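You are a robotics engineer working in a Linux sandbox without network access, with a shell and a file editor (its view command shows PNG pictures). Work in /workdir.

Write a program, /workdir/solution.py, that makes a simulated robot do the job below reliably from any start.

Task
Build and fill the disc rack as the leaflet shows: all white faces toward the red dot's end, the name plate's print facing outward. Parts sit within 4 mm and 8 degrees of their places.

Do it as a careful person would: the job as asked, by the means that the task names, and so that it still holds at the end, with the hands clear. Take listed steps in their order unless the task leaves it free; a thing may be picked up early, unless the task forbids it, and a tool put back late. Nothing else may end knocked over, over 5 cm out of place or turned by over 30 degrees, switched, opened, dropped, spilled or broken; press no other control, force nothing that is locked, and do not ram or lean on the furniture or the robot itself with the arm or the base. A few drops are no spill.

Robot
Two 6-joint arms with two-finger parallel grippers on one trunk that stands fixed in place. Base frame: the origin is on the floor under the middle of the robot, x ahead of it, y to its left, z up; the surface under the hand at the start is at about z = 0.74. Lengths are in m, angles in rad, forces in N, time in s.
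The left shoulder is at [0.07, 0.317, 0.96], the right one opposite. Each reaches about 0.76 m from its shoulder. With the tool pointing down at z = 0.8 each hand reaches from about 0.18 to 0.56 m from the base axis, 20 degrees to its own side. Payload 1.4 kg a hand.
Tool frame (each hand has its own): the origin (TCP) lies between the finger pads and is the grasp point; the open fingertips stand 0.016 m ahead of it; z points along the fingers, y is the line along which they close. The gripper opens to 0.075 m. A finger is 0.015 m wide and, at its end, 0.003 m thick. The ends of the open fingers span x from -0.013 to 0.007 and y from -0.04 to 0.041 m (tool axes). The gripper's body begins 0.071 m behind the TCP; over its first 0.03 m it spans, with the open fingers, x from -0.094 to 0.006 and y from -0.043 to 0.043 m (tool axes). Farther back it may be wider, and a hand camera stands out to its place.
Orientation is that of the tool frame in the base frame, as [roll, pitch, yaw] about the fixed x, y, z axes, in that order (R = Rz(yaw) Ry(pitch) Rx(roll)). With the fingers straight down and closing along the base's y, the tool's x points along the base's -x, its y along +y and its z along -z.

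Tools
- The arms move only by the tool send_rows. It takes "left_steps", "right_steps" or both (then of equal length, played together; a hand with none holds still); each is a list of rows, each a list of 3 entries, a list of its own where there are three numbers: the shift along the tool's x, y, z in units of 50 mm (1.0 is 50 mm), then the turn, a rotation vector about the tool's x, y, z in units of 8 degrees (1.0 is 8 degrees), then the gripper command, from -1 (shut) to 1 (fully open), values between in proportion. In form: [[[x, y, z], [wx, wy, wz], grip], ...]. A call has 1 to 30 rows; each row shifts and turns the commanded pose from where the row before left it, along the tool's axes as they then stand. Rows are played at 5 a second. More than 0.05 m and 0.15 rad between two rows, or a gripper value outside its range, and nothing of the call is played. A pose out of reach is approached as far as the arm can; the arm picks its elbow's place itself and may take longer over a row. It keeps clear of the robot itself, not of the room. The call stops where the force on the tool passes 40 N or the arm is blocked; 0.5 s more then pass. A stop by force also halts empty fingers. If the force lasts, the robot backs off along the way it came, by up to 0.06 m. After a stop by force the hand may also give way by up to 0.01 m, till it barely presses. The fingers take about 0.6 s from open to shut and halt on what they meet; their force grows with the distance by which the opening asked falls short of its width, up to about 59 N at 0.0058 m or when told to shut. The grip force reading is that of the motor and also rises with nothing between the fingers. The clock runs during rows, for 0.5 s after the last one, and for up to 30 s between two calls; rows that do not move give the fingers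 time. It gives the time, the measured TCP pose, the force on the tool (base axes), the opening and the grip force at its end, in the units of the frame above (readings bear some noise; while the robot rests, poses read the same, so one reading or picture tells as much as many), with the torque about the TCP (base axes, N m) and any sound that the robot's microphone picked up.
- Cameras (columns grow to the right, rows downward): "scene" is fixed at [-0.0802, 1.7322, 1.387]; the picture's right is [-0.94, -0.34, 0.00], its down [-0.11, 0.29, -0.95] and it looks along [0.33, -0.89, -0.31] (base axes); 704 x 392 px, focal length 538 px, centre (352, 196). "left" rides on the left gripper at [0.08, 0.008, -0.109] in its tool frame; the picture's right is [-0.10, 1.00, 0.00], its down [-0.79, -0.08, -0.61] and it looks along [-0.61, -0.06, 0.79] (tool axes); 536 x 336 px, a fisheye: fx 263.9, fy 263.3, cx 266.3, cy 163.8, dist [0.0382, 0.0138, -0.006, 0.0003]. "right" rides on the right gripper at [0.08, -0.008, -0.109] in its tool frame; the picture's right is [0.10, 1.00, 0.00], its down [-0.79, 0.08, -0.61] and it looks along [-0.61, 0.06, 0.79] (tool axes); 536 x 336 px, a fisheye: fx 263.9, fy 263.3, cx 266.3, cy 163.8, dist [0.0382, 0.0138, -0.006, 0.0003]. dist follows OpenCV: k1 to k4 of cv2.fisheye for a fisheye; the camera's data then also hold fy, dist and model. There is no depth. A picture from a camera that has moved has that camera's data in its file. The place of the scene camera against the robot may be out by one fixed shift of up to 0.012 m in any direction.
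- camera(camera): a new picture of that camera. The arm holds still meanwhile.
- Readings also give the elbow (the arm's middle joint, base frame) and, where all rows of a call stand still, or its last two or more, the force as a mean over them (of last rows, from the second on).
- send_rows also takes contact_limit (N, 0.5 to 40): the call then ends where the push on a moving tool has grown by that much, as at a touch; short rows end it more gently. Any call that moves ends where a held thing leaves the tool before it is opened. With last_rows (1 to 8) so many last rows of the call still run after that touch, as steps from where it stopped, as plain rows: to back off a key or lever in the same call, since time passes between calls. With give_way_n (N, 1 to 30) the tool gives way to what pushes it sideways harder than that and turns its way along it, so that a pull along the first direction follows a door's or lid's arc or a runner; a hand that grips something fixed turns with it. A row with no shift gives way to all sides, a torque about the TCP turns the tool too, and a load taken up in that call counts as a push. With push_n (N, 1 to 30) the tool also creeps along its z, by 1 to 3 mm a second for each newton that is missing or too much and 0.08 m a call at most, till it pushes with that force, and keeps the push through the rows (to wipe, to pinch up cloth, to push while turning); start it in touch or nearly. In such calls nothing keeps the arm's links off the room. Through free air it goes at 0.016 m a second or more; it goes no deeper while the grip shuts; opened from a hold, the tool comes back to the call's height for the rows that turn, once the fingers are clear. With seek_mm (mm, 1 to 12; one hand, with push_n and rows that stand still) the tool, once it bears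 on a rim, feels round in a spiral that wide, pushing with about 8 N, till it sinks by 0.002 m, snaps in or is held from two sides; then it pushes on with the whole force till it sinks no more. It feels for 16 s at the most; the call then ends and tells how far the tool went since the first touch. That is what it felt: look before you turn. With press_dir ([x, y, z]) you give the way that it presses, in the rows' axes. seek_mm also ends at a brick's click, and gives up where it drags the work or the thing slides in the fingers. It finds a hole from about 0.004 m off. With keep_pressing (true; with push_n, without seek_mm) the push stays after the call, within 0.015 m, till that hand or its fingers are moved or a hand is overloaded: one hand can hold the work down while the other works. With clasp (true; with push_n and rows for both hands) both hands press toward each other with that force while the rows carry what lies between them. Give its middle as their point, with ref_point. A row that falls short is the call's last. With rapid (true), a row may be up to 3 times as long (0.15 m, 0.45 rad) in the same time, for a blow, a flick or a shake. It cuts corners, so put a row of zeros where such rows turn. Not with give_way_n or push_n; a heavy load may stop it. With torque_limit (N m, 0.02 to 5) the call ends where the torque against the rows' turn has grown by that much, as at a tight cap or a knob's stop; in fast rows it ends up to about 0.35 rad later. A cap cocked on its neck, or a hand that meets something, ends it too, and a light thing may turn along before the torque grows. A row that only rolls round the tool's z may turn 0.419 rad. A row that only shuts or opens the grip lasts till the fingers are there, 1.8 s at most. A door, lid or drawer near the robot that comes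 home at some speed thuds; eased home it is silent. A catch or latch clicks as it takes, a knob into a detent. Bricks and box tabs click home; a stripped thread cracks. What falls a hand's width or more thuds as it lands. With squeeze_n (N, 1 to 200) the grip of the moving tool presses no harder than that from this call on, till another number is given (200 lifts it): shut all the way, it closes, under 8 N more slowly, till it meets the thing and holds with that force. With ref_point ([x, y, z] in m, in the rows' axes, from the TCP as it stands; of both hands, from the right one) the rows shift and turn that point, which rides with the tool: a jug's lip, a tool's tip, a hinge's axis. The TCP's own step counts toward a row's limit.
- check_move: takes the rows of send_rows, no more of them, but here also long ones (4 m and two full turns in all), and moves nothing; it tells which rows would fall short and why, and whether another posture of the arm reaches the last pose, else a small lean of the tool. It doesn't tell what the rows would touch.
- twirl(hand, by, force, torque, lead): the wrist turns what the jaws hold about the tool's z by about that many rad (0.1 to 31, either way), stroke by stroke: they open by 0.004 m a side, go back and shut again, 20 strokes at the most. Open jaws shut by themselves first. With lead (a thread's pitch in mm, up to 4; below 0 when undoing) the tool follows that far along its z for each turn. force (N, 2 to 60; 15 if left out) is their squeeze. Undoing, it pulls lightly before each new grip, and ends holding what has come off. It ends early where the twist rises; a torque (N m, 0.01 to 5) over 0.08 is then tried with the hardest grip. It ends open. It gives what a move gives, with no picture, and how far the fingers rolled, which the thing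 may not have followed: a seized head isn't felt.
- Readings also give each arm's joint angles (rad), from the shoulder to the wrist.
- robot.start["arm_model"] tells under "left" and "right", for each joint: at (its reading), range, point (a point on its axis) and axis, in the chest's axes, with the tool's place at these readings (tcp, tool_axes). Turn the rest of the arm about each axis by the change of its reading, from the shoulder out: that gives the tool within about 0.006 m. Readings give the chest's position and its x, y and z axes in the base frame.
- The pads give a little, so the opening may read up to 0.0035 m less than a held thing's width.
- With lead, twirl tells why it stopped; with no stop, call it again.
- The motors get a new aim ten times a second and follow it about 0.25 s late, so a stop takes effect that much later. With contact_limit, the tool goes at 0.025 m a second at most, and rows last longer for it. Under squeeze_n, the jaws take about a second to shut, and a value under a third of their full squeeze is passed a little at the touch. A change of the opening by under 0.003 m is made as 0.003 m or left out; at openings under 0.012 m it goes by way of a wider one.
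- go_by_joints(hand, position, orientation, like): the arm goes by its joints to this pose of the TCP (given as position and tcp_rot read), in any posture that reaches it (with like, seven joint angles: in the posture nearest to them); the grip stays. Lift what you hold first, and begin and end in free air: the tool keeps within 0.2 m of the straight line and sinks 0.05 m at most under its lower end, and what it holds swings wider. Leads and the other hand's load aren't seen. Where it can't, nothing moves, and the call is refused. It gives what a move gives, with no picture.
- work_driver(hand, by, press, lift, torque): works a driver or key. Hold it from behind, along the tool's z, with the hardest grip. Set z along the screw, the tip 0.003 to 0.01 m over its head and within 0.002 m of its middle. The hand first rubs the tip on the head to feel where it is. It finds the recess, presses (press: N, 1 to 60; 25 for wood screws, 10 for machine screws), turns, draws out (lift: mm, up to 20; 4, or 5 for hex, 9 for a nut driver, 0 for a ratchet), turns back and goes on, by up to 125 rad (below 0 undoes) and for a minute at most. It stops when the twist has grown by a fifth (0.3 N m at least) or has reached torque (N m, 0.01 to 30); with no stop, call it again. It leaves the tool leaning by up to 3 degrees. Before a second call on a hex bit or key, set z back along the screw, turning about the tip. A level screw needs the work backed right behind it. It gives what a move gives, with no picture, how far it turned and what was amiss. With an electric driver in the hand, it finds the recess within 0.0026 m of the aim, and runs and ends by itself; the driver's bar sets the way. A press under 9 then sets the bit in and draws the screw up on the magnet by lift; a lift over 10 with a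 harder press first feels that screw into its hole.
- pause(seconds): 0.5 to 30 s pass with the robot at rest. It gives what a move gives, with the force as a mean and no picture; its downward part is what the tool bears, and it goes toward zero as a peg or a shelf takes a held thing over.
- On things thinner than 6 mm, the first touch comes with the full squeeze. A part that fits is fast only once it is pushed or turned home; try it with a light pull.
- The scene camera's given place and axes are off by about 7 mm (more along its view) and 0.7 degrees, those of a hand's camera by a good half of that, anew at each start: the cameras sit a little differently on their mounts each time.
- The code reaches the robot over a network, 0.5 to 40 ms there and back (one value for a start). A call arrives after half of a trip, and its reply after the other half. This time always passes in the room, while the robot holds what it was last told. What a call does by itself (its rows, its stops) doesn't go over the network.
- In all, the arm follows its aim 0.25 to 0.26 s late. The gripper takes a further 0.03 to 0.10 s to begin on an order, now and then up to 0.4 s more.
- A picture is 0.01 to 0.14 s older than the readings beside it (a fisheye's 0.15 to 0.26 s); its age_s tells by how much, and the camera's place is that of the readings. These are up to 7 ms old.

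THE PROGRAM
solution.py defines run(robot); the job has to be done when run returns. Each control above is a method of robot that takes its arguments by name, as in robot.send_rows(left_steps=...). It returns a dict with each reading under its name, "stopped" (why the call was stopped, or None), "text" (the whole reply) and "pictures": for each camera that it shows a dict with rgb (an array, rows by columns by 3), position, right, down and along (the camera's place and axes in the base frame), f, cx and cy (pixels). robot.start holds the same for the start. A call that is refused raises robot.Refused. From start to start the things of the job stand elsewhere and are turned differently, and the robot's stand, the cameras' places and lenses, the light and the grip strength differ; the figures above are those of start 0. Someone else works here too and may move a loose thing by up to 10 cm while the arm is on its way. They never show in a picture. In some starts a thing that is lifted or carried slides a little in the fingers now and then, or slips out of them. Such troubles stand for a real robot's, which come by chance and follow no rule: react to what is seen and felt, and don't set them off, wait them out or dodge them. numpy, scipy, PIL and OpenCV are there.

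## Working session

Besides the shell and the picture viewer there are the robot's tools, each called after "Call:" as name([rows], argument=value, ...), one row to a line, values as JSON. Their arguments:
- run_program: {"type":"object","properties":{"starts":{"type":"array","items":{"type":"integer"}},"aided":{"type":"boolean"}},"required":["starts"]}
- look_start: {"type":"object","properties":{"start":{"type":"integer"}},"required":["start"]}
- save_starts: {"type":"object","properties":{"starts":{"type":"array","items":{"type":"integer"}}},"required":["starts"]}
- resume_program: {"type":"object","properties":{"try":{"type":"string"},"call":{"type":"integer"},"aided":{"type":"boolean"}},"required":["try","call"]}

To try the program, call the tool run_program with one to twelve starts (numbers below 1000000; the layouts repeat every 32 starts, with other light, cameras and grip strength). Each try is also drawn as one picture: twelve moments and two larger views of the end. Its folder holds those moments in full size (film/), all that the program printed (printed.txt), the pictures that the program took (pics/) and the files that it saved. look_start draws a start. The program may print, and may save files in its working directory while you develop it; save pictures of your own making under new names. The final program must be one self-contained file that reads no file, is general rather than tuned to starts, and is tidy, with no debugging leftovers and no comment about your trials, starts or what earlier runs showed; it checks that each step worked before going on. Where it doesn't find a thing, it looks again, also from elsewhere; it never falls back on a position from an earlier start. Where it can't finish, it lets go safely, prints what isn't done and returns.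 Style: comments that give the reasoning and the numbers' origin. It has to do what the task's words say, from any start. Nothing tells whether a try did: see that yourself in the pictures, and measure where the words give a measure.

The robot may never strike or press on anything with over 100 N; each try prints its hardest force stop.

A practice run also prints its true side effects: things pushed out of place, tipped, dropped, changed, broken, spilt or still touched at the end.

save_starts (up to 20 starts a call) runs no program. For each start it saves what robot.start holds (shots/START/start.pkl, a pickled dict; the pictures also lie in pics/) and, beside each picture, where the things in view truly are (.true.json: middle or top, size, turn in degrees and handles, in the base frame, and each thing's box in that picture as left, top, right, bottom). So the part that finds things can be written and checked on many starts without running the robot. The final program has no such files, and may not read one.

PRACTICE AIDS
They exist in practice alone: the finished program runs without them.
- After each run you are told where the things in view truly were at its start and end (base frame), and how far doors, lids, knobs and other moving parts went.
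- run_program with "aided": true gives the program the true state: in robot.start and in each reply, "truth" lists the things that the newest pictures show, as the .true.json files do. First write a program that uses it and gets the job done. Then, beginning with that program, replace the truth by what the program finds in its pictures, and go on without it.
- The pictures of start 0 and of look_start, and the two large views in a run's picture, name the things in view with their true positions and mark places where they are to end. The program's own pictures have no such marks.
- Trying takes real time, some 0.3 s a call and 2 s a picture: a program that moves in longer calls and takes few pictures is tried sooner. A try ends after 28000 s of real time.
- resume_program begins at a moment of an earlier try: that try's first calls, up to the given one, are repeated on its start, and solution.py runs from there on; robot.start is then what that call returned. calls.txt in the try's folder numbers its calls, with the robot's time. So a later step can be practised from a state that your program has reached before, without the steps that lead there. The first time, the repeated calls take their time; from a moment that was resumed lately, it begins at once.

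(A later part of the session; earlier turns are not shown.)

```bash
cd /workdir && cat src/50_arm.py
```

```text
# ---------------------------------------------------------------------------------------------
# Moving
# ---------------------------------------------------------------------------------------------

WIDEST = 0.075  # the gripper's full opening
# How the true joints differ from their readings, as fitted to pictures of a thing at rest:
# a fixed offset, a play that is new after every move, and a sag of the wrist under the hand's
# weight (rad for each metre of lever).
JOINT_OFFSET = np.array([0.8, 0.8, 0.8, 1.5, 1.5, 2.5]) * DEG
JOINT_PLAY = np.array([0.15, 0.15, 0.15, 0.2, 0.2, 0.25]) * DEG
WRIST_SAG = 0.16


class Arm:
    """One arm with its hand and camera. All poses that it takes and gives are true ones, as far
    as they are known; its state is the offsets, the play and the sag."""

    def __init__(self, robot, belief, name):
        self.robot, self.name = robot, name
        self.side = 1 if name == "left" else -1
        self.base = np.array([0.06, 0.3 * self.side, 0.96])
        self.state = np.r_[np.zeros(12), WRIST_SAG]
        belief.enrol(self, np.r_[JOINT_OFFSET, JOINT_PLAY, 0.04])
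        # The mean of the mounts that the robot reports; its description gives the scatter.
        right, along = np.array([[-0.0983, 0.9952, 0.001], [-0.6093, -0.0606, 0.7906]])
        right, along = right * (self.side, 1, self.side), along * (1, self.side, 1)
        axes = Rotation.from_matrix(np.c_[right, np.cross(along, right), along]).as_matrix()
        self.camera = Body(belief, name + " camera", Shape())
        self.camera.put(self, pose(axes, (0.08, 0.0078 * self.side, -0.1097)), doubt(4, 0.3))
        self.hand = Body(belief, name + " hand", None)
        self.hand.put(self, shift())
        self.joints, self.strain = np.zeros(6), np.zeros(3)
        self.failures = []  # the poses in which a step failed
        self.read(robot.start)
        self.asked_opening = self.opening

    def read(self, reply):
        self.reading = pose(Rotation.from_euler("xyz", reply[self.name + "_tcp_rot"]).as_matrix(),
                            reply[self.name + "_position"])
        joints = joints_for(self.base, self.reading)
        self.renew_play(kept=np.exp(-abs(joints - self.joints) / (5 * DEG)))
        self.joints = joints
        self.opening = reply[self.name + "_opening"]
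        self.force = np.array(reply[self.name + "_force"])
        self.hand.shape = Hand(self.opening)

    def renew_play(self, kept):
        self.state = self.state * np.r_[np.ones(6), np.ones(6) * kept, 1]
        self.belief.loosen(self.slots[6:12], JOINT_PLAY * np.sqrt(1 - kept ** 2), kept)

    def correct(self, step):
        self.state = self.state + step

    @staticmethod
    def lever(joints):
        """How far out from the wrist's pitch joint the hand's weight hangs."""
        return np.sin(joints[1:4].sum()) * (WRIST + 0.06 * np.cos(joints[4]))

    def errors(self, joints):
        return self.state[:6] + self.state[6:12] + np.eye(6)[3] * self.state[12] * self.lever(joints)

    def frames(self):
        return chain(self.base, self.joints + self.errors(self.joints))

    def world(self):
        return self.frames()[-1]

    def twists(self):
        frames = np.array(self.frames()[:6])
        axes = np.einsum("nij,nj->ni", frames[:, :3, :3], JOINT_AXES)
        joints = np.c_[np.cross(frames[:, :3, 3], axes), axes].T
        twists = np.zeros((6, len(self.belief.covariance)))
        twists[:, self.slots] = np.c_[joints, joints, joints[:, 3] * self.lever(self.joints)]
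        return twists

    def load(self):
        """The part in the fingers, if any."""
        held = [body for body in self.belief.bodies() if body.parent is self]
        return next((body for body in held if body not in (self.camera, self.hand)), None)

    def view(self, picture=None):
        self.renew_play(kept=0.8)
        self.belief.loosen(self.slots[:6], 0.03 * DEG)  # the error model is not exact
        return View(self.camera, picture or self.robot.camera(camera=self.name)["pictures"][self.name])

    # -- what the arm can do

    def slack(self, tool):
        """How far the joint that is nearest to its limit stays from it; below 0 out of reach."""
        joints = joints_for(self.base, tool)
        joints = joints - self.errors(joints)
        return min((joints - JOINT_MIN).min(), (JOINT_MAX - joints).min())

    def posture(self, tool):
        """The true joint angles that come nearest to this pose."""
        joints = joints_for(self.base, tool, bent=JOINT_MIN[2] + self.errors(self.joints)[2])
        return np.clip(joints, JOINT_MIN + self.errors(joints), JOINT_MAX + self.errors(joints))

    def reading_for(self, tool):
        """The pose that the robot will report when the tool is truly in this one."""
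        joints = self.posture(tool)
        return chain(self.base, joints - self.errors(joints))[-1]

    def clearance(self, tools, opening, ignore=(), load=None):
        """The least room that the hand has to spare in these poses. It needs 1 mm at the
        fingertips, which are aimed by sight, and 10 mm from the casing on."""
        points = hand = Hand(opening).points
        margins = np.interp(points[:, 2], (-0.06, 0.01), (10 * MM, 1 * MM))
        if load:
            points = np.vstack([points, apply(load.state, load.shape.points)])
            margins = np.r_[margins, np.zeros(len(load.shape.points))]
        points = np.array([apply(tool, points) for tool in tools])
        gaps = self.belief.gaps(points, ignore=[self.hand, self.load(), *ignore])
        room = (np.minimum(gaps, points[..., 2] - TABLE) - margins).min(1)
        # The robot halts the hand before its shelf by the readings, which may be 2 cm out.
        for index in np.flatnonzero(points[..., 0].min(1) < 0.22):
            as_read = apply(self.reading_for(tools[index]), hand)
            room[index] = min(room[index], Shelf().gaps(as_read).min() - 4 * MM)
        return room

    # -- moves

    def send(self, rows):
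        grip = min(2 * self.asked_opening / WIDEST - 1, 1.0)
        rows = [[list(row[:3, 3] / 0.05), list(turn_of(row) / (8 * DEG)), grip] for row in rows]
        for first in range(0, len(rows), 30):
            try:
                reply = self.robot.send_rows(**{self.name + "_steps": rows[first:first + 30]})
            except self.robot.Refused as refusal:
                raise Setback(f"a move was refused ({refusal})") from refusal
            for member in self.belief.members:
                if isinstance(member, Arm):
                    member.read(reply)
            if reply["stopped"]:
                break
        return reply

    def move(self, *goals, stride=0.035, opening=None, rest=0):
        """Go straight through the goals. The rows are reckoned from where the arm is read to be,
        while they act on what it was last told, so each move also makes up for the last one's lag.
        Against a hindrance these lags would add up to a hard push. So their sum, the strain, is
        cut back to the 6 mm that the joints' friction can call for."""
        if opening is not None:
            self.asked_opening = opening
        excess = self.strain * max(0, 1 - 6 * MM / (length(self.strain) + 1e-9))
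        start, last, rows = self.reading, shift(*excess) @ self.reading, []
        for goal in goals or [self.world()]:
            aim = self.reading_for(goal)
            way = inverse(last) @ aim
            count = 1 + int(max(length(way[:3, 3]) / stride, length(turn_of(way)) / 0.145))
            stations = [blend(last, aim, k / count) for k in range(count + 1)]
            rows += [inverse(a) @ b for a, b in zip(stations, stations[1:])]
            last = aim
        stopped = self.send(rows + [shift()] * rest)["stopped"]
        # The lag after a long way is the arm's sag, not strain. A stop leaves none of either.
        kept = 0.0 if stopped else np.exp(-(length((self.reading - start)[:3, 3]) / 0.05) ** 2)
        self.strain = kept * (self.strain - excess + (last - self.reading)[:3, 3])
        held = [body for body in self.belief.bodies() if isinstance(body.parent, Arm)]
        for part in held:
            if isinstance(part, Part) and part.parent.opening < part.grip.width / 3:
                part.lose()
                part.fallen = True
                raise Setback(f"the {part.name} has slipped out of the fingers")
        if stopped:
            raise Setback(stopped)

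    def settle(self, goal, within):
        """Friction leaves the arm some millimetres off, so ask again for what is missing. The
        still rows let it come to rest for the next picture, which is 0.25 s old."""
        for _ in range(2):
            self.move(goal, stride=0.015, rest=1)
            if apart(self.world(), goal) < within:
                break

    def rise(self, height):
        self.move(shift(z=height) @ self.world(), stride=0.012)

    def route(self, goal):
        """Poses that lead to the goal: up, over by turning all joints evenly (which stays within
        their ranges), and down. It is the lowest one with 15 mm to spare, else the freest.
        Beside the shelf the way up has to slant forward."""
        start, best = self.world(), (-np.inf, None)
        opening = max(self.opening, self.asked_opening)
        enough = min(0.015, *self.clearance([start, goal], opening, load=self.load())) - 1 * MM
        for up, lifts in product((Z, Z + X / 2), sorted(product((0, 0.04, 0.09, 0.15), repeat=2), key=sum)):
            first, last = (self.posture(shift(*up * lift) @ end) for lift, end in zip(lifts, (start, goal)))
            count = 1 + int(max(length(last - first) / 0.12, length((goal - start)[:3, 3]) / 0.03))
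            poses = [chain(self.base, joints)[-1] for joints in np.linspace(first, last, count + 1)]
            room = self.clearance(poses, opening, load=self.load()).min()
            if room > best[0]:
                best = room, poses[lifts[0] == 0:] + [goal] * (lifts[1] > 0)
            if room >= enough:
                break
        return best[1]

    def travel(self, goal, opening=None):
        if opening is not None:
            self.asked_opening = opening
        self.move(*self.route(goal), stride=0.045, rest=1)
```

```bash
cd /workdir && cat src/60_job.py
```

```text
# ---------------------------------------------------------------------------------------------
# The job
# ---------------------------------------------------------------------------------------------

# Spots whose pictures together cover the bench that the arms reach, the middle first. A second
# round, 13 cm to the right, shows what the hand hid in the first.
LOOKOUTS = np.array([(x, y - aside) for aside in (0, 0.13) for x, y in [
    (0.42, 0.3), (0.42, -0.12), (0.24, -0.08), (0.24, 0.22), (0.62, -0.08), (0.42, 0.55), (0.4, -0.38),
    (0.62, 0.22), (0.42, 0.06), (0.22, -0.35), (0.62, -0.35), (0.22, 0.46), (0.62, 0.5)]])

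# The ways into a socket. Each stage has the depth (mm) that proves it, and its stations: height
# over the mouth (mm), shift toward the end wall (mm), share of the tilt.
STRAIGHT_IN = [(3.5, [(2,), (1,), (0,), (-1.5,), (-3,), (-5,), (-7,), (-9.5,)])]
# A slab has half a millimetre of play all round, which is all that the arm achieves in one
# direction. So it dips one corner in, slides it to the end wall, and rights itself against that.
CORNER_FIRST = [(2.6, [(1, -3, 1), (-0.5, -3, 1), (-2, -3, 1), (-4.3, -3, 1)]),
                (3.5, [(-4.3, 0, 1), (-4.3, 3, 1), (-4.3, 5, 1), (-4.5, 5, 0.8), (-5, 5, 0.6),
                       (-6, 5, 0.4), (-7, 4, 0.2), (-8, 2, 0), (-8, 0, 0)])]


def in_fingers(held, slide_mm):
    """The doubt about a part in the fingers. The pads fix it across them; between them it can
    slide, mostly down and out of the hand, and turn."""
    closing, out = np.eye(3)[abs(held[1:3, :3]).argmax(1)]
    return doubt(np.where(closing, 0.2, np.where(out, slide_mm, 0.5)), np.where(closing, 1.5 * slide_mm, 0.4))


class Job:
    def __init__(self, robot):
        self.belief = belief = Belief()
        self.arms = self.left, self.right = Arm(robot, belief, "left"), Arm(robot, belief, "right")
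        Body(belief, "shelf", Shelf()).put(None, shift())
        self.plinth = Body(belief, "plinth", Plinth())
        self.holder = Body(belief, "holder", Holder())
        self.leaflet = Body(belief, "leaflet", Leaflet())
        self.full_rack = Body(belief, "full rack", FullRack())
        self.rail, self.plate = make_rail(belief), make_plate(belief)
        self.dividers = [make_divider(belief, k + 1) for k in range(7)]
        self.discs = [make_disc(belief, k + 1) for k in range(8)]
        self.to_do = [self.rail, *self.dividers, *self.discs, self.plate]
        self.things = [self.leaflet, self.plinth, self.holder, *self.to_do]
        for part, home in zip(self.dividers + [self.plate], DIVIDER_HOMES + [PLATE_HOME]):
            home = shift(*np.array(home) * MM) @ turn(-Z * np.pi / 2 * (part is self.plate))
            part.sockets.append((self.holder, home))
            part.put(self.holder, home, doubt((0.4, 0.4, 0.1), 1))
        for arm in self.arms:
            arm.view(robot.start["pictures"][arm.name]).fit([arm.hand])

    # -- finding things

    def nearer_arm(self, spot):
        return min(self.arms, key=lambda arm: length(spot - arm.base[:2]))

    def building_arm(self):
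        """The arm that has the dividers on its side."""
        return self.nearer_arm((self.holder.world() if self.holder.known() else self.holder.last_seen)[:2, 3])

    def park(self, arm):
        goal = hand_at(arm.base + (0.24, 0.1 * arm.side, 0), 20 * DEG * arm.side)
        if apart(arm.world(), goal) > 0.03:
            arm.travel(goal)

    def make_room(self, arm):
        self.park(self.right if arm is self.left else self.left)

    def overlook(self, spot, pitches=PITCHES):
        """Take stock from a picture of this spot of the bench, from 0.32 m up. The spot lies 18
        degrees off the fingers' direction, in the part of the picture that the hand leaves free."""
        arm = self.nearer_arm(spot)
        way = spot - arm.base[:2]
        tools = []
        for pitch in pitches:
            tool = hand_at(0 * Z, bearing(way), pitch)
            eye = np.r_[spot - unit(way) * 0.32 * np.tan(pitch + 18 * DEG), TABLE + 0.32]
            tools.append(shift(*eye - (tool @ arm.camera.state)[:3, 3]) @ tool)
        self.make_room(arm)
        arm.travel(max(tools, key=lambda tool: min(arm.slack(tool), 0.03)), None if arm.load() else 0.015)
        arm.move(rest=1)
        view = arm.view()
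        if not arm.load():
            view.fit([arm.hand])
        self.take_stock(view)
        return view

    def take_stock(self, view):
        """Check the known things against the picture, and look for the others, large ones first."""
        for thing in self.things:
            if thing.known() and thing.parent is None:
                thing.may_have_slid(1, 0.3)
                if not view.fit(thing.family(), need=0.55) and view.overlooks(thing):
                    thing.lose()
                    NOTE("GONE", thing.name)
            if thing.state is None and thing not in self.discs:
                sockets = [socket for socket in thing.sockets if socket[0].known()]
                view.recognise(thing, view.sightings(thing.shape), sockets)
        lost = [disc for disc in self.discs if disc.state is None]
        lost = [disc for disc in lost if not (self.rail.known() and view.recognise(disc, [], disc.sockets))]
        for place in view.sightings(Disc) if lost else []:
            if lost and view.recognise(lost[0], [place]):
                lost.pop(0)
        view.chart()
        NOTE("stock", len(lost), "discs lost")

    def search(self, wanted, looks=None):
        """Look over the bench till these things are known, first where they were last seen."""
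        spots = list(LOOKOUTS)
        for body in wanted:
            if not body.known() and body.root().last_seen is not None:
                last = body.root().last_seen[:2, 3]
                spots = [last] + sorted(LOOKOUTS, key=lambda spot: length(spot - last))
        for spot in spots[:looks]:
            if not all(body.known() for body in wanted):
                self.overlook(spot)

    def find(self, *wanted):
        self.search(wanted)
        missing = [body.name for body in wanted if not body.known()]
        if missing:
            raise Setback("no picture shows the " + ", ".join(missing))

    def sight(self, arm, body):
        """Take a picture, and from it the place of this thing. If the picture fits badly, the
        thing may have been nudged; if that doesn't explain it, the thing counts as lost."""
        view, root = arm.view(), body.root()
        if root.parent:
            seen = view.fit([root], need=0.45)  # the other hand hides much of it
        else:
            before = self.belief.save()
            root.may_have_slid(0.7, 0.2)
            seen, at_rest = view.fit(root.family(), need=0.6), self.belief.save()
            if seen < 0.8:
                self.belief.restore(before)
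                root.may_have_slid(8, 3)
                if view.fit(root.family(), need=max(0.62, seen + 0.1)):
                    NOTE("SHIFTED", root.name)
                    return view
                self.belief.restore(at_rest)
            if not seen:
                root.lose()
        if not seen:
            raise Setback(f"the {root.name} is not where it was")
        return view

    def check_grip(self, view, part):
        """Find the part in the fingers. It has slid only if that fits clearly better."""
        before = self.belief.save()
        part.put(part.parent, part.gripped, in_fingers(part.gripped, 0.5))
        firm, as_gripped = view.fit([part], need=0.1), self.belief.save()
        self.belief.restore(before)
        part.put(part.parent, part.gripped, in_fingers(part.gripped, 3))
        if firm < 0.72 and view.fit([part], need=max(0.6, firm + 0.18)):
            NOTE("SLID", part.name, inverse(part.gripped) @ part.state)
            part.gripped = part.state
        else:
            self.belief.restore(as_gripped)

    # -- handling

    def aim(self, arm, body, place, within):
        """Bring the tool, or the part that it holds, to a place in the body's frame, by sight."""
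        def goal():
            return body.world() @ place @ inverse(arm.load().state if arm.load() else shift())

        for _ in range(4):
            if length((goal() - arm.world())[:3, 3]) > 0.08:
                arm.travel(goal())
            arm.settle(goal(), 0.8 * within)
            view = self.sight(arm, body)
            if arm.load():
                self.check_grip(view, arm.load())
            NOTE("aim", body.name, inverse(arm.world()) @ goal())
            miss = apart(arm.world(), goal())
            if miss < within:
                return
        if miss > 3 * within:
            raise Setback(f"the {arm.name} hand stays {miss / MM:.0f} mm off its aim at the {body.name}")

    def close_on(self, arm, part, guise, grip):
        """Shut the fingers on the part; guise is the frame in it to which the grip refers.
        The pads give, so the opening may read up to 3.5 mm under the part's width."""
        arm.move(opening=0, rest=2)
        felt = arm.opening
        if not max(grip.width - 4 * MM, grip.width / 3) < felt < grip.width + 2 * MM:
            arm.move(opening=grip.opening, rest=2)
            if felt < grip.width / 3 and part.parent not in self.arms:
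                part.lose()
            raise Setback(f"the fingers shut to {felt / MM:.0f} mm at the {part.name}")
        # The pads square the part up; what the hand missed in their plane stays.
        miss = inverse(arm.world()) @ part.world() @ guise @ grip.tool
        part.grip = grip
        part.gripped = shift(miss[0, 3], 0, miss[2, 3]) @ turn(Y * turn_of(miss)) @ inverse(grip.tool)
        part.put(arm, part.gripped, in_fingers(part.gripped, 0.5))

    def take(self, part, pick):
        """Come down on the part in stages, grip it and lift it. The last 3 mm go in one step,
        since fingertips that touch the bench can't be corrected sideways."""
        arm, grip = pick.arm, pick.grip
        if part.parent is arm:
            return
        guise, up = inverse(part.world()) @ pick.frame, part.world()[2, :3]
        self.make_room(arm)
        arm.travel(shift(z=0.05) @ pick.frame @ grip.tool, grip.opening)
        play = max(1 * MM, (grip.opening - grip.width) / 4)
        for height, within in ((50 * MM, 15 * MM), (18 * MM, play), (3 * MM, 1.5 * MM)):
            self.aim(arm, part, shift(*up * height) @ guise @ grip.tool, within)
        arm.move(part.world() @ guise @ grip.tool)
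        self.close_on(arm, part, guise, grip)
        arm.rise(0.04)

    def hand_over(self, part, pick, put):
        """One hand holds the part out, and the other takes it by its faces."""
        giver, taker, tool = pick.arm, put.arm, put.grip.tool
        self.make_room(giver)
        giver.travel(meeting(pick, put) @ pick.grip.tool)
        giver.move()
        self.check_grip(giver.view(), part)
        NOTE("given", part.state @ pick.grip.tool)
        # The arms' errors add up, so the taker keeps wide of the giver till it has seen the part.
        outside = shift(*0.035 * pick.grip.tool[:3, 2]) @ tool @ shift(z=-0.045)
        taker.travel(part.world() @ outside, put.grip.opening)
        for place, within in ((outside, 15 * MM), (tool @ shift(z=-0.028), 4 * MM), (tool, 1.5 * MM)):
            self.aim(taker, part, place, within)
        self.close_on(taker, part, shift(), put.grip)
        giver.move(opening=pick.grip.opening, rest=1)
        giver.move(shift(*0.04 * taker.world()[:3, 2]) @ giver.world() @ shift(z=-0.04), stride=0.02)

    def insert(self, arm, parent, seat, depth):
        """Lower the held part into its seat, which is this deep. The joints are soft, so a part
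        that lands on the rim presses with a few newtons only. It sticks there, the next picture
        shows that it has not sunk, and it is lifted and aimed anew."""
        part = arm.load()
        tool = seat @ inverse(part.state)
        across = abs(tool[:3, 1]).round()
        along = np.cross(Z, across)
        along *= np.sign(along @ tool[:3, 0])  # toward the camera, which has to see the corner
        corner, tilt, stages = seat[:3, 3], 0.0, STRAIGHT_IN
        if isinstance(part.shape, Slab):
            _, width, height = part.shape.size
            corner = corner + along * width / 2 - Z * height / 2
            tilt, stages = 6.5 * MM / width, CORNER_FIRST

        def station(height_mm, wallward_mm=0.0, tilted=0.0):
            return (shift(*corner + Z * depth + (Z * height_mm + along * wallward_mm) * MM + lead)
                    @ turn(np.cross(Z, along) * tilt * tilted) @ shift(*-corner) @ seat)

        def lower(places, stride=0.035):
            """Gives where the corner has got to, from its place at the mouth."""
            arm.move(*(parent.world() @ place @ inverse(part.state) for place in places), stride=stride, rest=1)
            self.belief.loosen(arm.slots[6:12], 2.4 * JOINT_PLAY)  # a touch bends the arm
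            view = arm.view()
            seen = view.fit(parent.root().family())
            view.fit([part], need=0.1)
            got = apply(inverse(parent.world()) @ part.world() @ inverse(seat), corner) - corner - Z * depth
            NOTE({4: "A", 8: "A", 9: "B", 1: "C" if stride < .01 else "R"}[len(places)], part.name, np.array([got @ across, -got @ along, got[2]]) / MM, turn_of(inverse(seat) @ inverse(parent.world()) @ part.world()) / DEG, arm.force, seen)
            return got

        lead = np.zeros(3)
        above = shift(z=0.033) @ station(*stages[0][1][0])
        self.make_room(arm)
        arm.travel(parent.world() @ above @ inverse(part.state))
        self.aim(arm, parent, above, 6 * MM)
        for attempt in range(10):
            self.aim(arm, parent, shift(z=2 * MM) @ station(*stages[0][1][0]), 1.3 * MM)
            unbent = self.belief.save()
            for proof_mm, rows in stages:
                got = lower([station(*row) for row in rows])
                if -got[2] < proof_mm * MM and rows is stages[0][1] and abs(got @ across) < 0.5 * MM:
                    got = lower([station(*rows[-1])])  # well aimed, so the arm may only be lagging
                if -got[2] < proof_mm * MM:
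                    break
            else:
                # A part that is 10 mm in falls home when let go; pulled out, it could lift the rail.
                for enough in (depth - 2.5 * MM, depth - 2.5 * MM, min(depth - 2.5 * MM, 10 * MM)):
                    got = lower([seat], stride=0.004)
                    if -got[2] > enough:
                        return
            self.belief.restore(unbent)
            arm.rise(0.016 - got[2])
            # Aim a little against the last miss. Stray more each time, in case the sight is off.
            stray = 0.1 * MM * attempt * (np.cos(2.4 * attempt) * across + np.sin(2.4 * attempt) * along)
            lead = stray - 0.3 * np.clip(got @ across, -1.5 * MM, 1.5 * MM) * across
        raise Setback(f"the {part.name} does not go in")

    def let_go(self, arm, parent, place, deviations):
        """Open no wider than the neighbours in the rack allow, and draw the hand up."""
        part = arm.load()
        part.put(parent, place, deviations)
        arm.move(opening=min(arm.opening + 6.5 * MM, part.grip.opening), rest=1)
        arm.rise(0.035)

    def set_down(self, arm, suits=lambda place: True):
        """Put the held part on a free place of the bench that suits."""
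        part = arm.load()
        place = next(filter(suits, free_places(part, arm, part.grip)), None)
        if place is None:
            for spot in LOOKOUTS[:4]:
                self.overlook(spot)
            raise Setback(f"no free place is known for the {part.name}")
        goal = place @ inverse(part.state)
        self.make_room(arm)
        arm.travel(shift(z=0.04) @ goal)
        arm.settle(shift(z=0.015) @ goal, 3 * MM)
        arm.move(shift(z=-1 * MM) @ goal, stride=0.005)
        self.let_go(arm, None, part.world(), doubt(2, 1))

    def rake(self, part):
        """Push a lying part that no grip reaches 5 cm toward the open bench."""
        here = part.world()
        around = apply(here, part.shape.points) - here[:3, 3]

        def loss(stroke):
            way = [shift(*stroke * share) @ here for share in (0.3, 0.6, 1)]
            rooms = [min(room_on_way(part, frames), 0.02) for frames in (way, way[-1:])]
            return length(way[-1][:2, 3] - EASY_SPOT) - 3 * sum(rooms)

        # The gain of a whole stroke outweighs any awkward posture.
        frames = [(60 * loss(0.05 * ahead), shift(*here[:3, 3] + ahead * (around @ ahead).min())
                   @ turn(Z * bearing(ahead)) @ turn(Y * np.pi / 2))
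                  for ahead in spokes(24) if loss(0.05 * ahead) < loss(0 * ahead)]
        picks = holds(part, product(self.arms, rakes()), frames, spread=True)
        if not picks:
            part.lose()
            raise Setback(f"the {part.name} is out of reach")
        arm, tool = picks[0].arm, picks[0].frame @ picks[0].grip.tool
        self.make_room(arm)
        arm.travel(shift(z=0.04) @ tool, opening=0)
        for height, within in ((40 * MM, 15 * MM), (15 * MM, 3 * MM)):
            self.aim(arm, part, inverse(here) @ shift(z=height) @ tool, within)
        tool = part.world() @ inverse(here) @ tool
        arm.move(tool, shift(*0.05 * picks[0].frame[:3, 2]) @ tool, stride=0.005)
        NOTE("dragged", picks[0].frame[:3, 2], tool[:3, 2], arm.joints / DEG, picks[0].grip.cost, arm.force)
        arm.rise(0.04)
        part.lose()

    def tow(self, arm):
        """With the seated rail still in hand, slide the rack nearer if it stands far out."""
        here = self.plinth.world()
        way = towing(self.plinth, arm)
        if way:
            NOTE("PULL", (inverse(here) @ way[-1])[:2, 3])
            tools = [frame @ inverse(here) @ arm.world() for frame in way]
            arm.move(*tools, stride=0.007)
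            arm.move(tools[-1], rest=1)
            self.plinth.state = way[-1]
            self.plinth.may_have_slid(4, 2)

    def back_off(self):
        """After a setback, draw the empty hands back and lift the loaded ones."""
        for arm in sorted(self.arms, key=lambda arm: bool(arm.load())):
            if arm.clearance([arm.world()], arm.opening, load=arm.load())[0] < 0.02:
                if arm.load():
                    arm.rise(0.04)
                else:
                    arm.move(arm.world() @ shift(z=-0.04), stride=0.015)

    # -- the leaflet's steps

    def picks(self, part, place=None):
        """The ways to take the part from where it is, or from this place."""
        if place is None and part.parent in self.arms:
            return [SimpleNamespace(arm=part.parent, grip=part.grip, cost=0)]
        place = part.world() if place is None else place
        leans = (0, -6, 6, -12, 12) if part is self.plate and place[2, 2] > 0.9 else (0,)  # its slot is wide
        frames = [(abs(lean) / 12, place @ symmetry @ turn(Y * lean * DEG))
                  for symmetry in part.symmetries for lean in leans]
        return holds(part, product(self.arms, part.grips), frames, spread=True)

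    def relay(self, part, suits):
        """Bring the part to a place on the bench that suits. True once it is there."""
        self.find(part)
        picks = self.picks(part)
        if picks:
            NOTE("RELAY", part.name, picks[0].arm.name, picks[0].cost)
            self.take(part, picks[0])
            self.set_down(picks[0].arm, suits)
        elif part.parent is None and part is not self.rail:
            NOTE("DRAG", part.name, part.world()[:2, 3])
            self.rake(part)
        else:
            part.root().lose()
            raise Setback(f"the {part.name} is out of reach")
        return bool(picks)

    def clear_site(self):
        """Move the discs that lie where the rack is to be towed, or that it would shut in."""
        def pick_costs():
            return np.array([min([pick.cost for pick in self.picks(disc)], default=9) for disc in discs])

        self.find(self.plinth, self.holder)
        discs = [disc for disc in self.discs if disc.known()]
        way = towing(self.plinth, self.building_arm(), [self.rail, *discs])
        self.full_rack.put(None, way[-1] if way else self.plinth.world())
        later = pick_costs()
        self.full_rack.lose()
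        for disc, harder in zip(discs, later - pick_costs()):
            if harder > 0.4 or swept(self.plinth, way, disc.world()):
                self.persist(self.relay, disc, lambda place: not swept(self.plinth, way, place))

    def read_plate(self):
        """Look at the name plate aslant, to see on which side the print is."""
        self.find(self.plate)
        view = self.overlook(self.plate.world()[:2, 3], PITCHES[PITCHES > 12 * DEG])
        NOTE("INK", *(view.ink(self.plate) if self.plate.known() else ()))
        if self.plate.known() and not view.confirms(self.plate):
            self.plate.state = self.plate.state @ turn(Z * np.pi)
        return self.plate.known()

    def advance(self, alike, parent, seat, depth):
        """Put one of these parts into the seat and give it, or bring one to a place from which that
        can be done. Near ones go first, as they are in the way to the far ones. One that has
        fallen goes last, when the others no longer hem it in."""
        def seated(part):
            return part.parent is parent and length((part.state - seat)[:3, 3]) < 3 * MM

        def rank(part):
            loose = part.known() and part.parent is None
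            return (not seated(part), part.parent not in (*self.arms, parent), not part.known(), part.fallen,
                    length(part.world()[:2, 3]) if loose else 0)

        self.search(alike, looks=2)
        part = min(alike, key=rank)
        self.find(parent, part)
        if seated(part):
            return part
        ways = product(self.arms, [grip for grip in part.grips if abs(grip.tool[0, 1]) > 0.9])
        frames = [(0, parent.world() @ seat @ symmetry) for symmetry in part.symmetries]
        puts = holds(part, ways, frames, spread=False, headroom=depth + 0.03)
        if not puts:
            raise Setback(f"the place of the {part.name} is out of reach")
        # Rather set the part down and grip it anew than put it in with an awkward hand.
        puts = [put for put in puts if put.cost < puts[0].cost + (1.5 if part.parent else 0.7)]
        pair = best_pair(part, self.picks(part), puts)
        if not pair:
            self.relay(part, lambda place: best_pair(
                part, [pick for pick in self.picks(part, place) if pick.cost < 1], puts))
            return None
        pick, put = pair
        NOTE("PLAN", part.name, pick.arm.name, pick.cost, put.arm.name, put.cost, part.grips.index(pick.grip), part.grips.index(put.grip))
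        arm, guise = put.arm, inverse(parent.world()) @ put.frame
        self.take(part, pick)
        if arm is not pick.arm:
            self.hand_over(part, pick, put)
        self.insert(arm, parent, guise, depth)
        if part is self.rail and arm is self.building_arm():
            self.tow(arm)
        self.let_go(arm, parent, seat, doubt(0.4, 0.2 if part is self.rail else 0.7))
        arm.move()
        view = self.sight(arm, parent)
        NOTE("SEATED", part.name, view.support([part]), view.confirms(part))
        if view.support([part]) < 0.3:  # pale wood on pale wood shows under half of its edges
            part.lose()
            raise Setback(f"the {part.name} does not show in its place")
        return part

    def persist(self, step, *arguments):
        """Repeat a step till it is done. It begins each time from what is known by then."""
        setback = None
        for _ in range(12):
            try:
                if setback:
                    print(f"Trying again, as {setback}.")
                    self.back_off()
                outcome = step(*arguments)
                if outcome:
                    return outcome
                setback = None
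            except Setback as new:
                NOTE("SETBACK", str(new))
                setback = new
                for arm in self.arms:
                    arm.failures.append(arm.world())
        raise setback or Setback("moving the parts about leads nowhere")

    def install(self, parts, parent, seats, depth):
        for part in parts:
            part.sockets += [(parent, seat) for seat in seats]
        for seat in seats:
            alike = [part for part in parts if part in self.to_do]
            self.to_do.remove(self.persist(self.advance, alike, parent, seat, depth))
            for arm in self.arms:
                arm.failures.clear()

    def build(self):
        try:
            self.search(self.things)
            self.clear_site()
        except Setback as setback:
            print(f"Going on, though {setback}.")  # each step looks again for what it needs
            self.persist(self.clear_hands)
        self.install([self.rail], self.plinth, [RAIL_SEAT], depth=14 * MM)
        self.install(self.dividers, self.rail, DIVIDER_SEATS, depth=18 * MM)
        self.install(self.discs, self.rail, DISC_SEATS, depth=29 * MM)
        self.persist(self.read_plate)
        self.install([self.plate], self.plinth, [PLATE_SEAT], depth=9 * MM)

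    def clear_hands(self):
        """Put down what is still held, and bring both hands up and away."""
        self.back_off()
        for arm in self.arms:
            if arm.load():
                self.set_down(arm)
        for arm in self.arms:
            self.park(arm)
        return True


def run(robot):
    job = Job(robot)
    for work in (job.build, lambda: job.persist(job.clear_hands)):
        try:
            work()
        except Setback as setback:
            print(f"Giving up, as {setback}.")
    if job.to_do:
        print("Not put in: " + ", ".join(part.name for part in job.to_do) + ".")
```

```bash
cd /workdir && cat src/10_geometry.py src/20_shapes.py
```

```text
"""Build and fill the disc rack in the leaflet's order: rail, dividers, discs, name plate.

The parts fit with about a millimetre of play, while the arms' readings are out by several
millimetres and degrees. So every grasp and every insertion is aimed through the hand camera:
edge models of the parts are fitted to the picture, and one Kalman filter turns these fits into
the places of the parts and the errors of the arms. The last millimetre is found by touch.

Poses are 4 x 4 matrices. Lengths are in metres and angles in radians, unless written with MM
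or DEG. The parts' sizes were measured in hand camera pictures.
"""
from functools import cached_property
from itertools import product
from types import SimpleNamespace

import cv2
import numpy as np
from scipy.linalg import block_diag
from scipy.spatial import ConvexHull
from scipy.spatial.transform import Rotation

MM = 1e-3
DEG = np.pi / 180
TABLE = 0.74  # height of the bench, from the robot's description
FOCUS = 264  # pixels a radian in the hand cameras, likewise
X, Y, Z = np.eye(3)


class Setback(Exception):
    """A step did not work out; the text says what was seen or felt."""


# ---------------------------------------------------------------------------------------------
# Poses
# ---------------------------------------------------------------------------------------------

def pose(rotation, place):
    matrix = np.eye(4)
    matrix[:3, :3], matrix[:3, 3] = rotation, place
    return matrix


def shift(x=0.0, y=0.0, z=0.0):
    return pose(np.eye(3), (x, y, z))


def turn(vector):
    return pose(cv2.Rodrigues(np.asarray(vector, float))[0], 0)


def turn_of(frame):
    return Rotation.from_matrix(frame[:3, :3]).as_rotvec()


def inverse(frame):
    return pose(frame[:3, :3].T, -frame[:3, :3].T @ frame[:3, 3])


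def apply(frame, points):
    return np.asarray(points) @ frame[:3, :3].T + frame[:3, 3]


def length(vectors):
    return np.linalg.norm(vectors, axis=-1)


def unit(vector):
    return vector / length(vector)


def bearing(vector):
    return np.arctan2(vector[1], vector[0])


def blend(start, end, share):
    """The pose that lies this share of the straight way from start to end."""
    step = inverse(start) @ end
    return start @ shift(*step[:3, 3] * share) @ turn(turn_of(step) * share)


# The middle of the fingertips' end faces in the tool frame (robot's description; the faces
# span x from -2 to 7 mm, and from there a heel slopes back at 45 degrees).
FINGERTIP = np.array([2.5, 0, 16]) * MM


def hand_at(tip, yaw=0.0, pitch=0.0, lean=0.0):
    """The tool pose with the fingertips at tip. Without angles the fingers point down and close
    along y; pitch swings them toward +x about the closing line, lean tilts that line."""
    return (shift(*tip) @ turn(Z * yaw) @ turn(X * lean) @ turn(Y * (np.pi - pitch))
            @ shift(*-FINGERTIP))


def apart(tool, other):
    """How far the fingertips of two tool poses are apart, as one length. The way in which they
    close counts fully, as it needs to be the most exact; a degree counts as a millimetre."""
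    step = inverse(tool @ shift(*FINGERTIP)) @ other @ shift(*FINGERTIP)
    return max(length(step[:3, 3] * (0.6, 1, 0.5)), length(turn_of(step)) * MM / DEG)


# ---------------------------------------------------------------------------------------------
# Kinematics, with the link lengths and joint ranges of robot.start["arm_model"]
# ---------------------------------------------------------------------------------------------

SHOULDER, UPPER_ARM, FOREARM, WRIST = 0.02, 0.264, 0.2523, 0.074
WRIST_TO_TOOL = shift(0.044, 0, 0.1663)
JOINT_AXES = np.array([Z, Y, Y, Y, X, Z])
# The elbow is counted from the stretched arm, and kept 0.45 rad bent. The rest would gain only
# 13 mm of reach, and there the joints' friction reads as a force that can stop the arm in free air.
JOINT_MIN = np.array([-2.58, -1.535, 0.45, -1.295, -1.535, -2.059])
JOINT_MAX = np.array([2.58, 2.059, 2.814, 1.775, 1.535, 2.059])
LINKS = [shift(), shift(SHOULDER), shift(z=UPPER_ARM), shift(z=FOREARM), shift(z=WRIST), shift()]


def chain(base, joints):
    """The frames of the six joints, and last that of the tool."""
    frames = [shift(*base)]
    for link, axis, angle in zip(LINKS, JOINT_AXES, joints):
        frames.append(frames[-1] @ link @ turn(axis * angle))
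    return frames[1:] + [frames[-1] @ WRIST_TO_TOOL]


def joints_for(base, tool, bent=0.0):
    """The joint angles for a tool pose, whether in range or not. The elbow stays this far bent,
    and the arm then points at a pose that is too far."""
    wrist = (tool @ inverse(WRIST_TO_TOOL))[:3, 3] - base
    swing = bearing(wrist)
    local = turn(-Z * swing) @ tool
    slope = np.arctan2(local[0, 2], local[2, 2]) % (2 * np.pi)
    out = length(wrist[:2]) - SHOULDER - WRIST * np.sin(slope)
    up = wrist[2] - WRIST * np.cos(slope)
    cosine = (out ** 2 + up ** 2 - UPPER_ARM ** 2 - FOREARM ** 2) / (2 * UPPER_ARM * FOREARM)
    elbow = np.arccos(np.clip(cosine, -1, np.cos(bent)))
    shoulder = np.arctan2(out, up) - np.arctan2(FOREARM * np.sin(elbow),
                                                UPPER_ARM + FOREARM * np.cos(elbow))
    return np.array([swing, shoulder, elbow, slope - shoulder - elbow,
                     -np.arcsin(np.clip(local[1, 2], -1, 1)), np.arctan2(local[1, 0], local[1, 1])])


# ---------------------------------------------------------------------------------------------
# Shapes. All figures of this section are millimetres. An edge is a run of samples, each a row
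# of: its point, the stretch of edge that it stands for, and the direction toward the brighter
# side (zero where that depends on the light).
# ---------------------------------------------------------------------------------------------

class Solid:
    """A convex piece of a thing: it hides what is behind it, and the hands keep off it."""

    def __init__(self, corners):
        self.corners = np.array(corners, float) * MM
        self.extent = np.ptp(self.corners, axis=0).max()
        self.planes = np.unique(ConvexHull(self.corners).equations.round(6), axis=0)

    def heights(self, points):
        """How far the points lie outside each face."""
        return points @ self.planes[:, :3].T + self.planes[:, 3]

    def hides(self, points, eye, grown):
        near, far = self.heights(points) - grown, self.heights(eye) - grown
        drop = near - far + 1e-12
        enters = np.where(drop > 0, near / drop, 0).max(1, initial=0)
        leaves = np.where(drop < 0, near / drop, 1).min(1, initial=1)
        return enters < leaves


def box(xs, ys, zs):
    return Solid(list(product(xs, ys, zs)))


def span(middle, width):
    return middle - width / 2, middle + width / 2


def curve(points, bright=0.0):
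    points = np.asarray(points, float) * MM
    middles = (points[1:] + points[:-1]) / 2
    return np.hstack([middles, np.diff(points, axis=0), np.broadcast_to(bright, middles.shape)])


def line(start, end, bright=0.0):
    """Samples about 4 mm apart; the blurred last millimetre at each corner is left out."""
    start, way = np.array(start, float), np.subtract(end, start)
    inset = min(0.2, 1 / length(way))
    shares = np.linspace(inset, 1 - inset, 4 + int(length(way) / 5))
    return curve(start + shares[:, None] * way, bright)


def rectangle(xs, ys, z, dark=0):
    """A level outline; dark = 1 where its inside is always the darker side."""
    return np.vstack([line((xs[0], y, z), (xs[1], y, z), Y * s * dark) for s, y in zip((-1, 1), ys)]
                     + [line((x, ys[0], z), (x, ys[1], z), X * s * dark) for s, x in zip((-1, 1), xs)])


def box_edges(xs, ys, zs):
    return np.vstack([rectangle(xs, ys, z) for z in zs]
                     + [line((x, y, zs[0]), (x, y, zs[1])) for x, y in product(xs, ys)])


def spokes(count):
    angles = np.linspace(0, 2 * np.pi, count + 1)
    return np.c_[np.cos(angles), np.sin(angles), 0 * angles]


def circle(centre, radius, dark=0, count=16):
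    return curve(centre + radius * spokes(count), dark * (spokes(count)[1:] + spokes(count)[:-1]) / 2)


def silhouette(rim, facing, eye):
    """Of a rim that is dark inside, the part that stands against the background; facing is 1 for
    a top rim and -1 for a bottom one. Where two faces of one dull colour meet, nothing shows."""
    toward = eye - rim[:, :3]
    return rim[((toward * rim[:, 6:]).sum(1) > 0) != (toward[:, 2] * facing > 0)]


def patch(xs, ys):
    """Points that fill a rectangle, for the plan views by which lost things are found."""
    return np.array(list(product(np.arange(xs[0], xs[1] + 0.1, 2), np.arange(ys[0], ys[1] + 0.1, 2))))


def surround(half_x, half_y):
    points = patch(span(0, 2 * half_x + 32), span(0, 2 * half_y + 32))
    return points[(abs(points) > [half_x + 4, half_y + 4]).any(1)]


class Shape:
    """solids and outline describe a thing; the rest tells how to find it. Seen from above at the
    given height, it shows its tint at the points inside and not at those outside. Of the places
    with this likeness, so many rivals are kept, this far apart. yaws are the turns worth trying,
    and stances the poses that look alike from above."""
    solids = []
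    likeness, rivals, apart = 0.4, 2, 40
    proof = 0.6  # the share of its edges that must show; at a wrong place up to half of them do
    sight = 1000  # from how far away it can be told from other things
    deck = 0  # the height of a flat top on which a dropped part can come to lie
    grown = -0.2  # solids are taken a hair smaller when hiding, or they'd hide their own edges

    def edges(self, eye):
        return self.outline

    @cached_property
    def points(self):
        """Points all over the thing, about 2 cm apart, which stand for it when room is sought."""
        points = np.vstack([(solid.corners[:, None] * share + solid.corners * (1 - share)).reshape(-1, 3)
                            for solid in self.solids
                            for share in np.linspace(0, 0.5, max(3, int(solid.extent / 0.035)))])
        return points[np.unique((points / (2.5 * MM)).round(), axis=0, return_index=True)[1]]

    def gaps(self, points):
        """How far the points are from the thing, up to 4 cm; below 0 inside it."""
        gaps = np.full(points.shape[:-1], 0.04)
        for solid in self.solids:
            near = ((points > solid.corners.min(0) - 0.04) & (points < solid.corners.max(0) + 0.04)).all(-1)
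            gaps[near] = np.minimum(gaps[near], solid.heights(points[near]).max(1))
        return gaps


class Plinth(Shape):
    """The red dot is at -x, the slot for the name plate at -y, which is outward."""
    solids = [box(span(0, 279.2), span(0, 109.2), (0, 27.4))] + [
        box(span(x, 6), span(18, 6), (27, 42)) for x in (-104, 104)]
    outline = np.vstack([box_edges(span(0, 279.2), span(0, 109.2), (0.4, 27.4)),
                         rectangle(span(0, 82), span(-42, 5), 28, dark=1),
                         circle((-123, -36, 28), 8.2)])
    tint, height, yaws = "red", 22, range(0, 180, 6)
    inside, outside = patch(span(0, 272), span(0, 104)), surround(140, 55)
    stances = [turn(Z * 0), turn(Z * np.pi)]
    deck = 28


PITCH = 19.5  # of the rail's pockets, and so of the gaps between the dividers
POCKETS = PITCH * np.arange(-3, 4)
GAPS = PITCH * np.arange(-3.5, 4)


def pocket_edges(x):
    """A pocket is 9 by 31 mm; the ribs beside it are hollowed to cradle a disc."""
    ys = np.linspace(-13.5, 13.5, 9)
    zs = 41.5 - np.sqrt(22.5 ** 2 - ys ** 2)
    return np.vstack([curve(np.c_[0 * ys + x + s * 4.5, ys, zs], X * s) for s in (-1, 1)]
                     + [line((x - 4.5, s * 15.5, 24), (x + 4.5, s * 15.5, 24), Y * s) for s in (-1, 1)])


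class Rail(Shape):
    solids = ([box(span(0, 235.5), span(s * 17.6, 4.2), (0, 23.7)) for s in (-1, 1)]
              + [box(span(s * 96, 43.5), span(0, 39.5), (0, 23.7)) for s in (-1, 1)]
              + [box(span(s * 79, 8.6), span(0, 30), (23, 47.6)) for s in (-1, 1)])
    outline = np.vstack([box_edges(span(0, 235.5), span(0, 39.5), (0.2, 23.7))]
                        + [box_edges(span(s * 79, 8.6), span(0, 30), (22, 47.6)) for s in (-1, 1)]
                        + [circle((s * 104, 0, 24), 4.7, dark=1, count=10) for s in (-1, 1)]
                        + [pocket_edges(x) for x in POCKETS])
    solids.append(box(span(0, 148), span(0, 31), (0, 18.5)))  # the ribs, taken as one
    tint, height, yaws = "shade", 20, range(0, 180, 4)
    inside = np.vstack([patch(span(x, 4), span(0, 24)) for x in POCKETS])
    outside = np.vstack([patch(span(x, 4), span(0, 24)) for x in GAPS[1:-1]])
    stances = [shift()]
    likeness, rivals, apart = 0.25, 4, 15


DIVIDER_HOMES = [(x, y, 27) for y in (-52.5, 13.5) for x in (-54, -18, 18, 54)][:7]
PLATE_HOME = (0, 67.5, 21)


class Holder(Shape):
    """The dark block in which the dividers and the name plate stand at first."""
    solids = [box(span(0, 160), span(0, 165), (0, 16))]
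    tint, height, yaws = "slate", 14, range(0, 90, 6)
    inside, outside = patch(span(0, 156), span(0, 156)), surround(82, 82)
    stances = [turn(Z * quarter * np.pi / 2) for quarter in range(4)]
    deck = 16
    pockets = ([rectangle(span(x, 10.3), span(y, 32.5), 16, dark=1) for x, y, _ in DIVIDER_HOMES]
               + [rectangle(span(0, 82.4), span(PLATE_HOME[1], 6.4), 16, dark=1)])

    def edges(self, eye):
        return np.vstack([silhouette(rectangle(span(0, 160), span(0, 165), z, dark=1), facing, eye)
                          for z, facing in ((0, -1), (16, 1))] + self.pockets)


def lying(size):
    """The poses of a flat part, thin along its x, that lies on either face."""
    return [shift(z=size[0] / 2) @ turn(Y * side * np.pi / 2) for side in (-1, 1)]


class Slab(Shape):
    """A divider or the name plate: origin in the middle, x through its thickness, z up as it is
    to stand. Bevels make it look smaller than it is."""
    tint, yaws = "edge", range(0, 180, 10)
    likeness, rivals, apart, sight, proof = 0.15, 10, 15, 450, 0.7

    def __init__(self, size, bevel):
        self.size = np.array(size) * MM
        self.solids = [box(*(span(0, s - bevel) for s in size))]
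        # Seen edge-on in the hand, only the short edges tell its height, so they are repeated.
        edges = box_edges(*(span(0, s - bevel) for s in size))
        self.outline = np.repeat(edges, np.where(edges[:, 3], round(24 / size[0]), 1), axis=0)
        self.height, self.stances = size[0], lying(self.size)[:1]
        self.inside, *beside = (rectangle(span(0, size[2] + more), span(0, size[1] + more), 0)[:, :2] / MM
                                for more in (0, 24, -12))
        self.outside = np.vstack(beside)


class Plate(Slab):
    """The print is on the face toward +x. It fills a band 60 mm long and 10 mm high."""
    ink, blank = (patch(span(0, 60), zs) for zs in ((-4, 2), (10, 12)))

    def __init__(self):
        super().__init__((4, 80, 30), bevel=0.3)
        self.stances = [turn(Z * yaw) @ stance for yaw in (0, np.pi) for stance in lying(self.size)]


class Disc(Shape):
    """Origin in the middle; the half toward +x is white, the other one black."""
    size = np.array([10, 44, 44]) * MM
    solids = [Solid(np.vstack([np.roll(21.8 * spokes(36) + Z * z, 1, 1) for z in (-4.8, 4.8)]))]
    tint, height, yaws = "grey", 7, [0]
    inside = np.vstack([r * spokes(2 * r)[:, :2] for r in range(3, 20, 2)])
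    outside = np.vstack([r * spokes(2 * r)[:, :2] for r in range(28, 37, 2)])
    stances = lying(size)
    rivals, sight = 12, 500

    def edges(self, eye):
        """Worked out with the disc's axis as z, and then turned round to x. Where half of the
        flank looks narrower than 1.5 pixels, its seam and its far rim merge into one edge."""
        def flank_wider(rim, pixels):
            toward = eye - rim[:, :3]
            return (toward * rim[:, 6:]).sum(1) * 5 * MM * FOCUS > pixels * length(toward) * abs(toward[:, 2])

        eye = np.roll(eye, -1)
        rims = []
        for facing in (-1, 1):
            rim = silhouette(circle(Z * 4.8 * facing, 21.9, dark=1, count=36), facing, eye)
            rims.append(rim if eye[2] * facing > 0 else rim[flank_wider(rim, 1.5)])
        rims[1][:, 6:] = 0  # the white half may look lighter or darker than what is behind it
        seam = circle(0 * Z, 22.05, dark=1, count=36)
        seam = seam[flank_wider(seam, 0)]
        seam[:, 6:] = flank_wider(seam, 1.5)[:, None] * Z
        spread = np.arccos(min(1, 22 * MM / length(eye[:2])))
        flanks = [turn(Z * (bearing(eye) + side * spread))[:3, 0] * 22 for side in (-1, 1)]
        # Seen edge-on, only these two short lines tell the disc's height, so they count twice.
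        edges = np.vstack(rims + [seam] + [line(flank - 5 * Z, flank + 5 * Z) for flank in flanks] * 2)
        return np.roll(edges.reshape(-1, 3, 3), 1, 2).reshape(-1, 9)


class Leaflet(Shape):
    """A sheet that leans back by 30 degrees on a flat foot, and faces the robot. The origin is the
    middle of its lower edge. Only the lower ends of its sides stand out against the bench; they
    alone tell how far along it stands, so they are repeated."""
    solids = [Solid([(x, y, z) for x in span(0, 408) for y, z in ((0, 3), (149, 260), (160, 3))]),
              box(span(0, 408), (0, 190), (0, 3))]
    outline = np.vstack([line((-204, 0, 3), (204, 0, 3))]
                        + [line((x, 0, 3), (x, 40, 72)) for x in span(0, 408)] * 4)
    tint, height, yaws = "grey", 3, range(-150, -29, 4)
    inside = patch(span(0, 400), (4, 14))
    ends = [patch(span(x, 30), (-10, 20)) for x in (-234, 234)]
    outside = np.vstack([patch(span(0, 400), (-12, -8)), *ends])
    stances = [shift()]
    rivals, apart, proof = 12, 30, 0.75


class FullRack(Shape):
    """The room that the rail with its discs will take up, in the plinth's frame."""
    solids = [box(span(0, 170), span(18, 44), (0, 91)), box(span(0, 236), span(18, 40), (0, 52))]


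class Shelf(Shape):
    """The robot's own beam and the arms' feet on it, in the base frame, with the 12 mm by which
    the robot keeps its hands off them (as check_move tells). Those 12 mm hide nothing."""
    solids = [box((-82, 172), (-462, 462), (813, 907))] + [
        box((0, 180), span(y, 130), (880, 925)) for y in (-300, 300)]
    grown = -12


class Hand(Shape):
    """The gripper in the tool frame. BACK and HEEL trace a finger's outline as its own camera
    sees it (y counts from the pad); fitting them tells how the camera sits on its mount."""
    BACK = np.array([(6.8, 3.57, 10.1), (6.7, 4.84, 3.5), (6.55, 6.08, -2.65), (6.45, 7.35, -10.2),
                     (6.4, 9.88, -17.2), (6.4, 13.98, -26.65), (6.55, 17.3, -35.2),
                     (6.8, 20.4, -42.9), (7.2, 22.8, -50), (7.5, 23.7, -54.4), (7.9, 24.1, -58.6)])
    HEEL = np.array([(0.8, 0.57, 17.1), (-3, -0.32, 13.9), (-7.9, -0.24, 9.6), (-15.5, -0.06, 2.5),
                     (-24.5, 0.53, -6.7), (-33, 1.1, -16.3), (-41, 1.5, -26.3)])
    SECTIONS = [((-2, 7), 3, 16), ((-28, 7), 7.4, -10), ((-72, 8), 24, -55)]  # x, thickness, z
    CASING = [box((-94, 6), (-45, 45), (-105, -62)), box((-85, 0), (-40, 40), (-200, -105))]
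    CAMERA = Solid([(80 + 0.61 * back + 0.79 * up, y, -109 - 0.79 * back + 0.61 * up)
                    for back, up, y in product((4, 35), (-20, 20), (-30, 30))])
    grown = 1.5  # edges this near to the black fingers would be taken for the fingers' own

    def __init__(self, opening):
        self.half = opening / MM / 2
        self.fingers = [Solid([(x, side * (self.half + y), z) for xs, thick, z in pair
                               for x in xs for y in (0, thick)])
                        for pair in zip(self.SECTIONS, self.SECTIONS[1:]) for side in (-1, 1)]
        self.solids = self.fingers + self.CASING + [self.CAMERA]

    def edges(self, eye):
        runs = []
        for side in (-1, 1):
            end = np.array([(8.2, 0.3, 12.1), (8.2, 2.2, 12.1)])
            for trace, bright in ((self.BACK, Y * side), (self.HEEL, -Y * side), (end, Z)):
                trace = (trace + Y * self.half) * (1, side, 1)
                runs += [line(a, b, bright) for a, b in zip(trace, trace[1:])]
        return np.vstack(runs)
```

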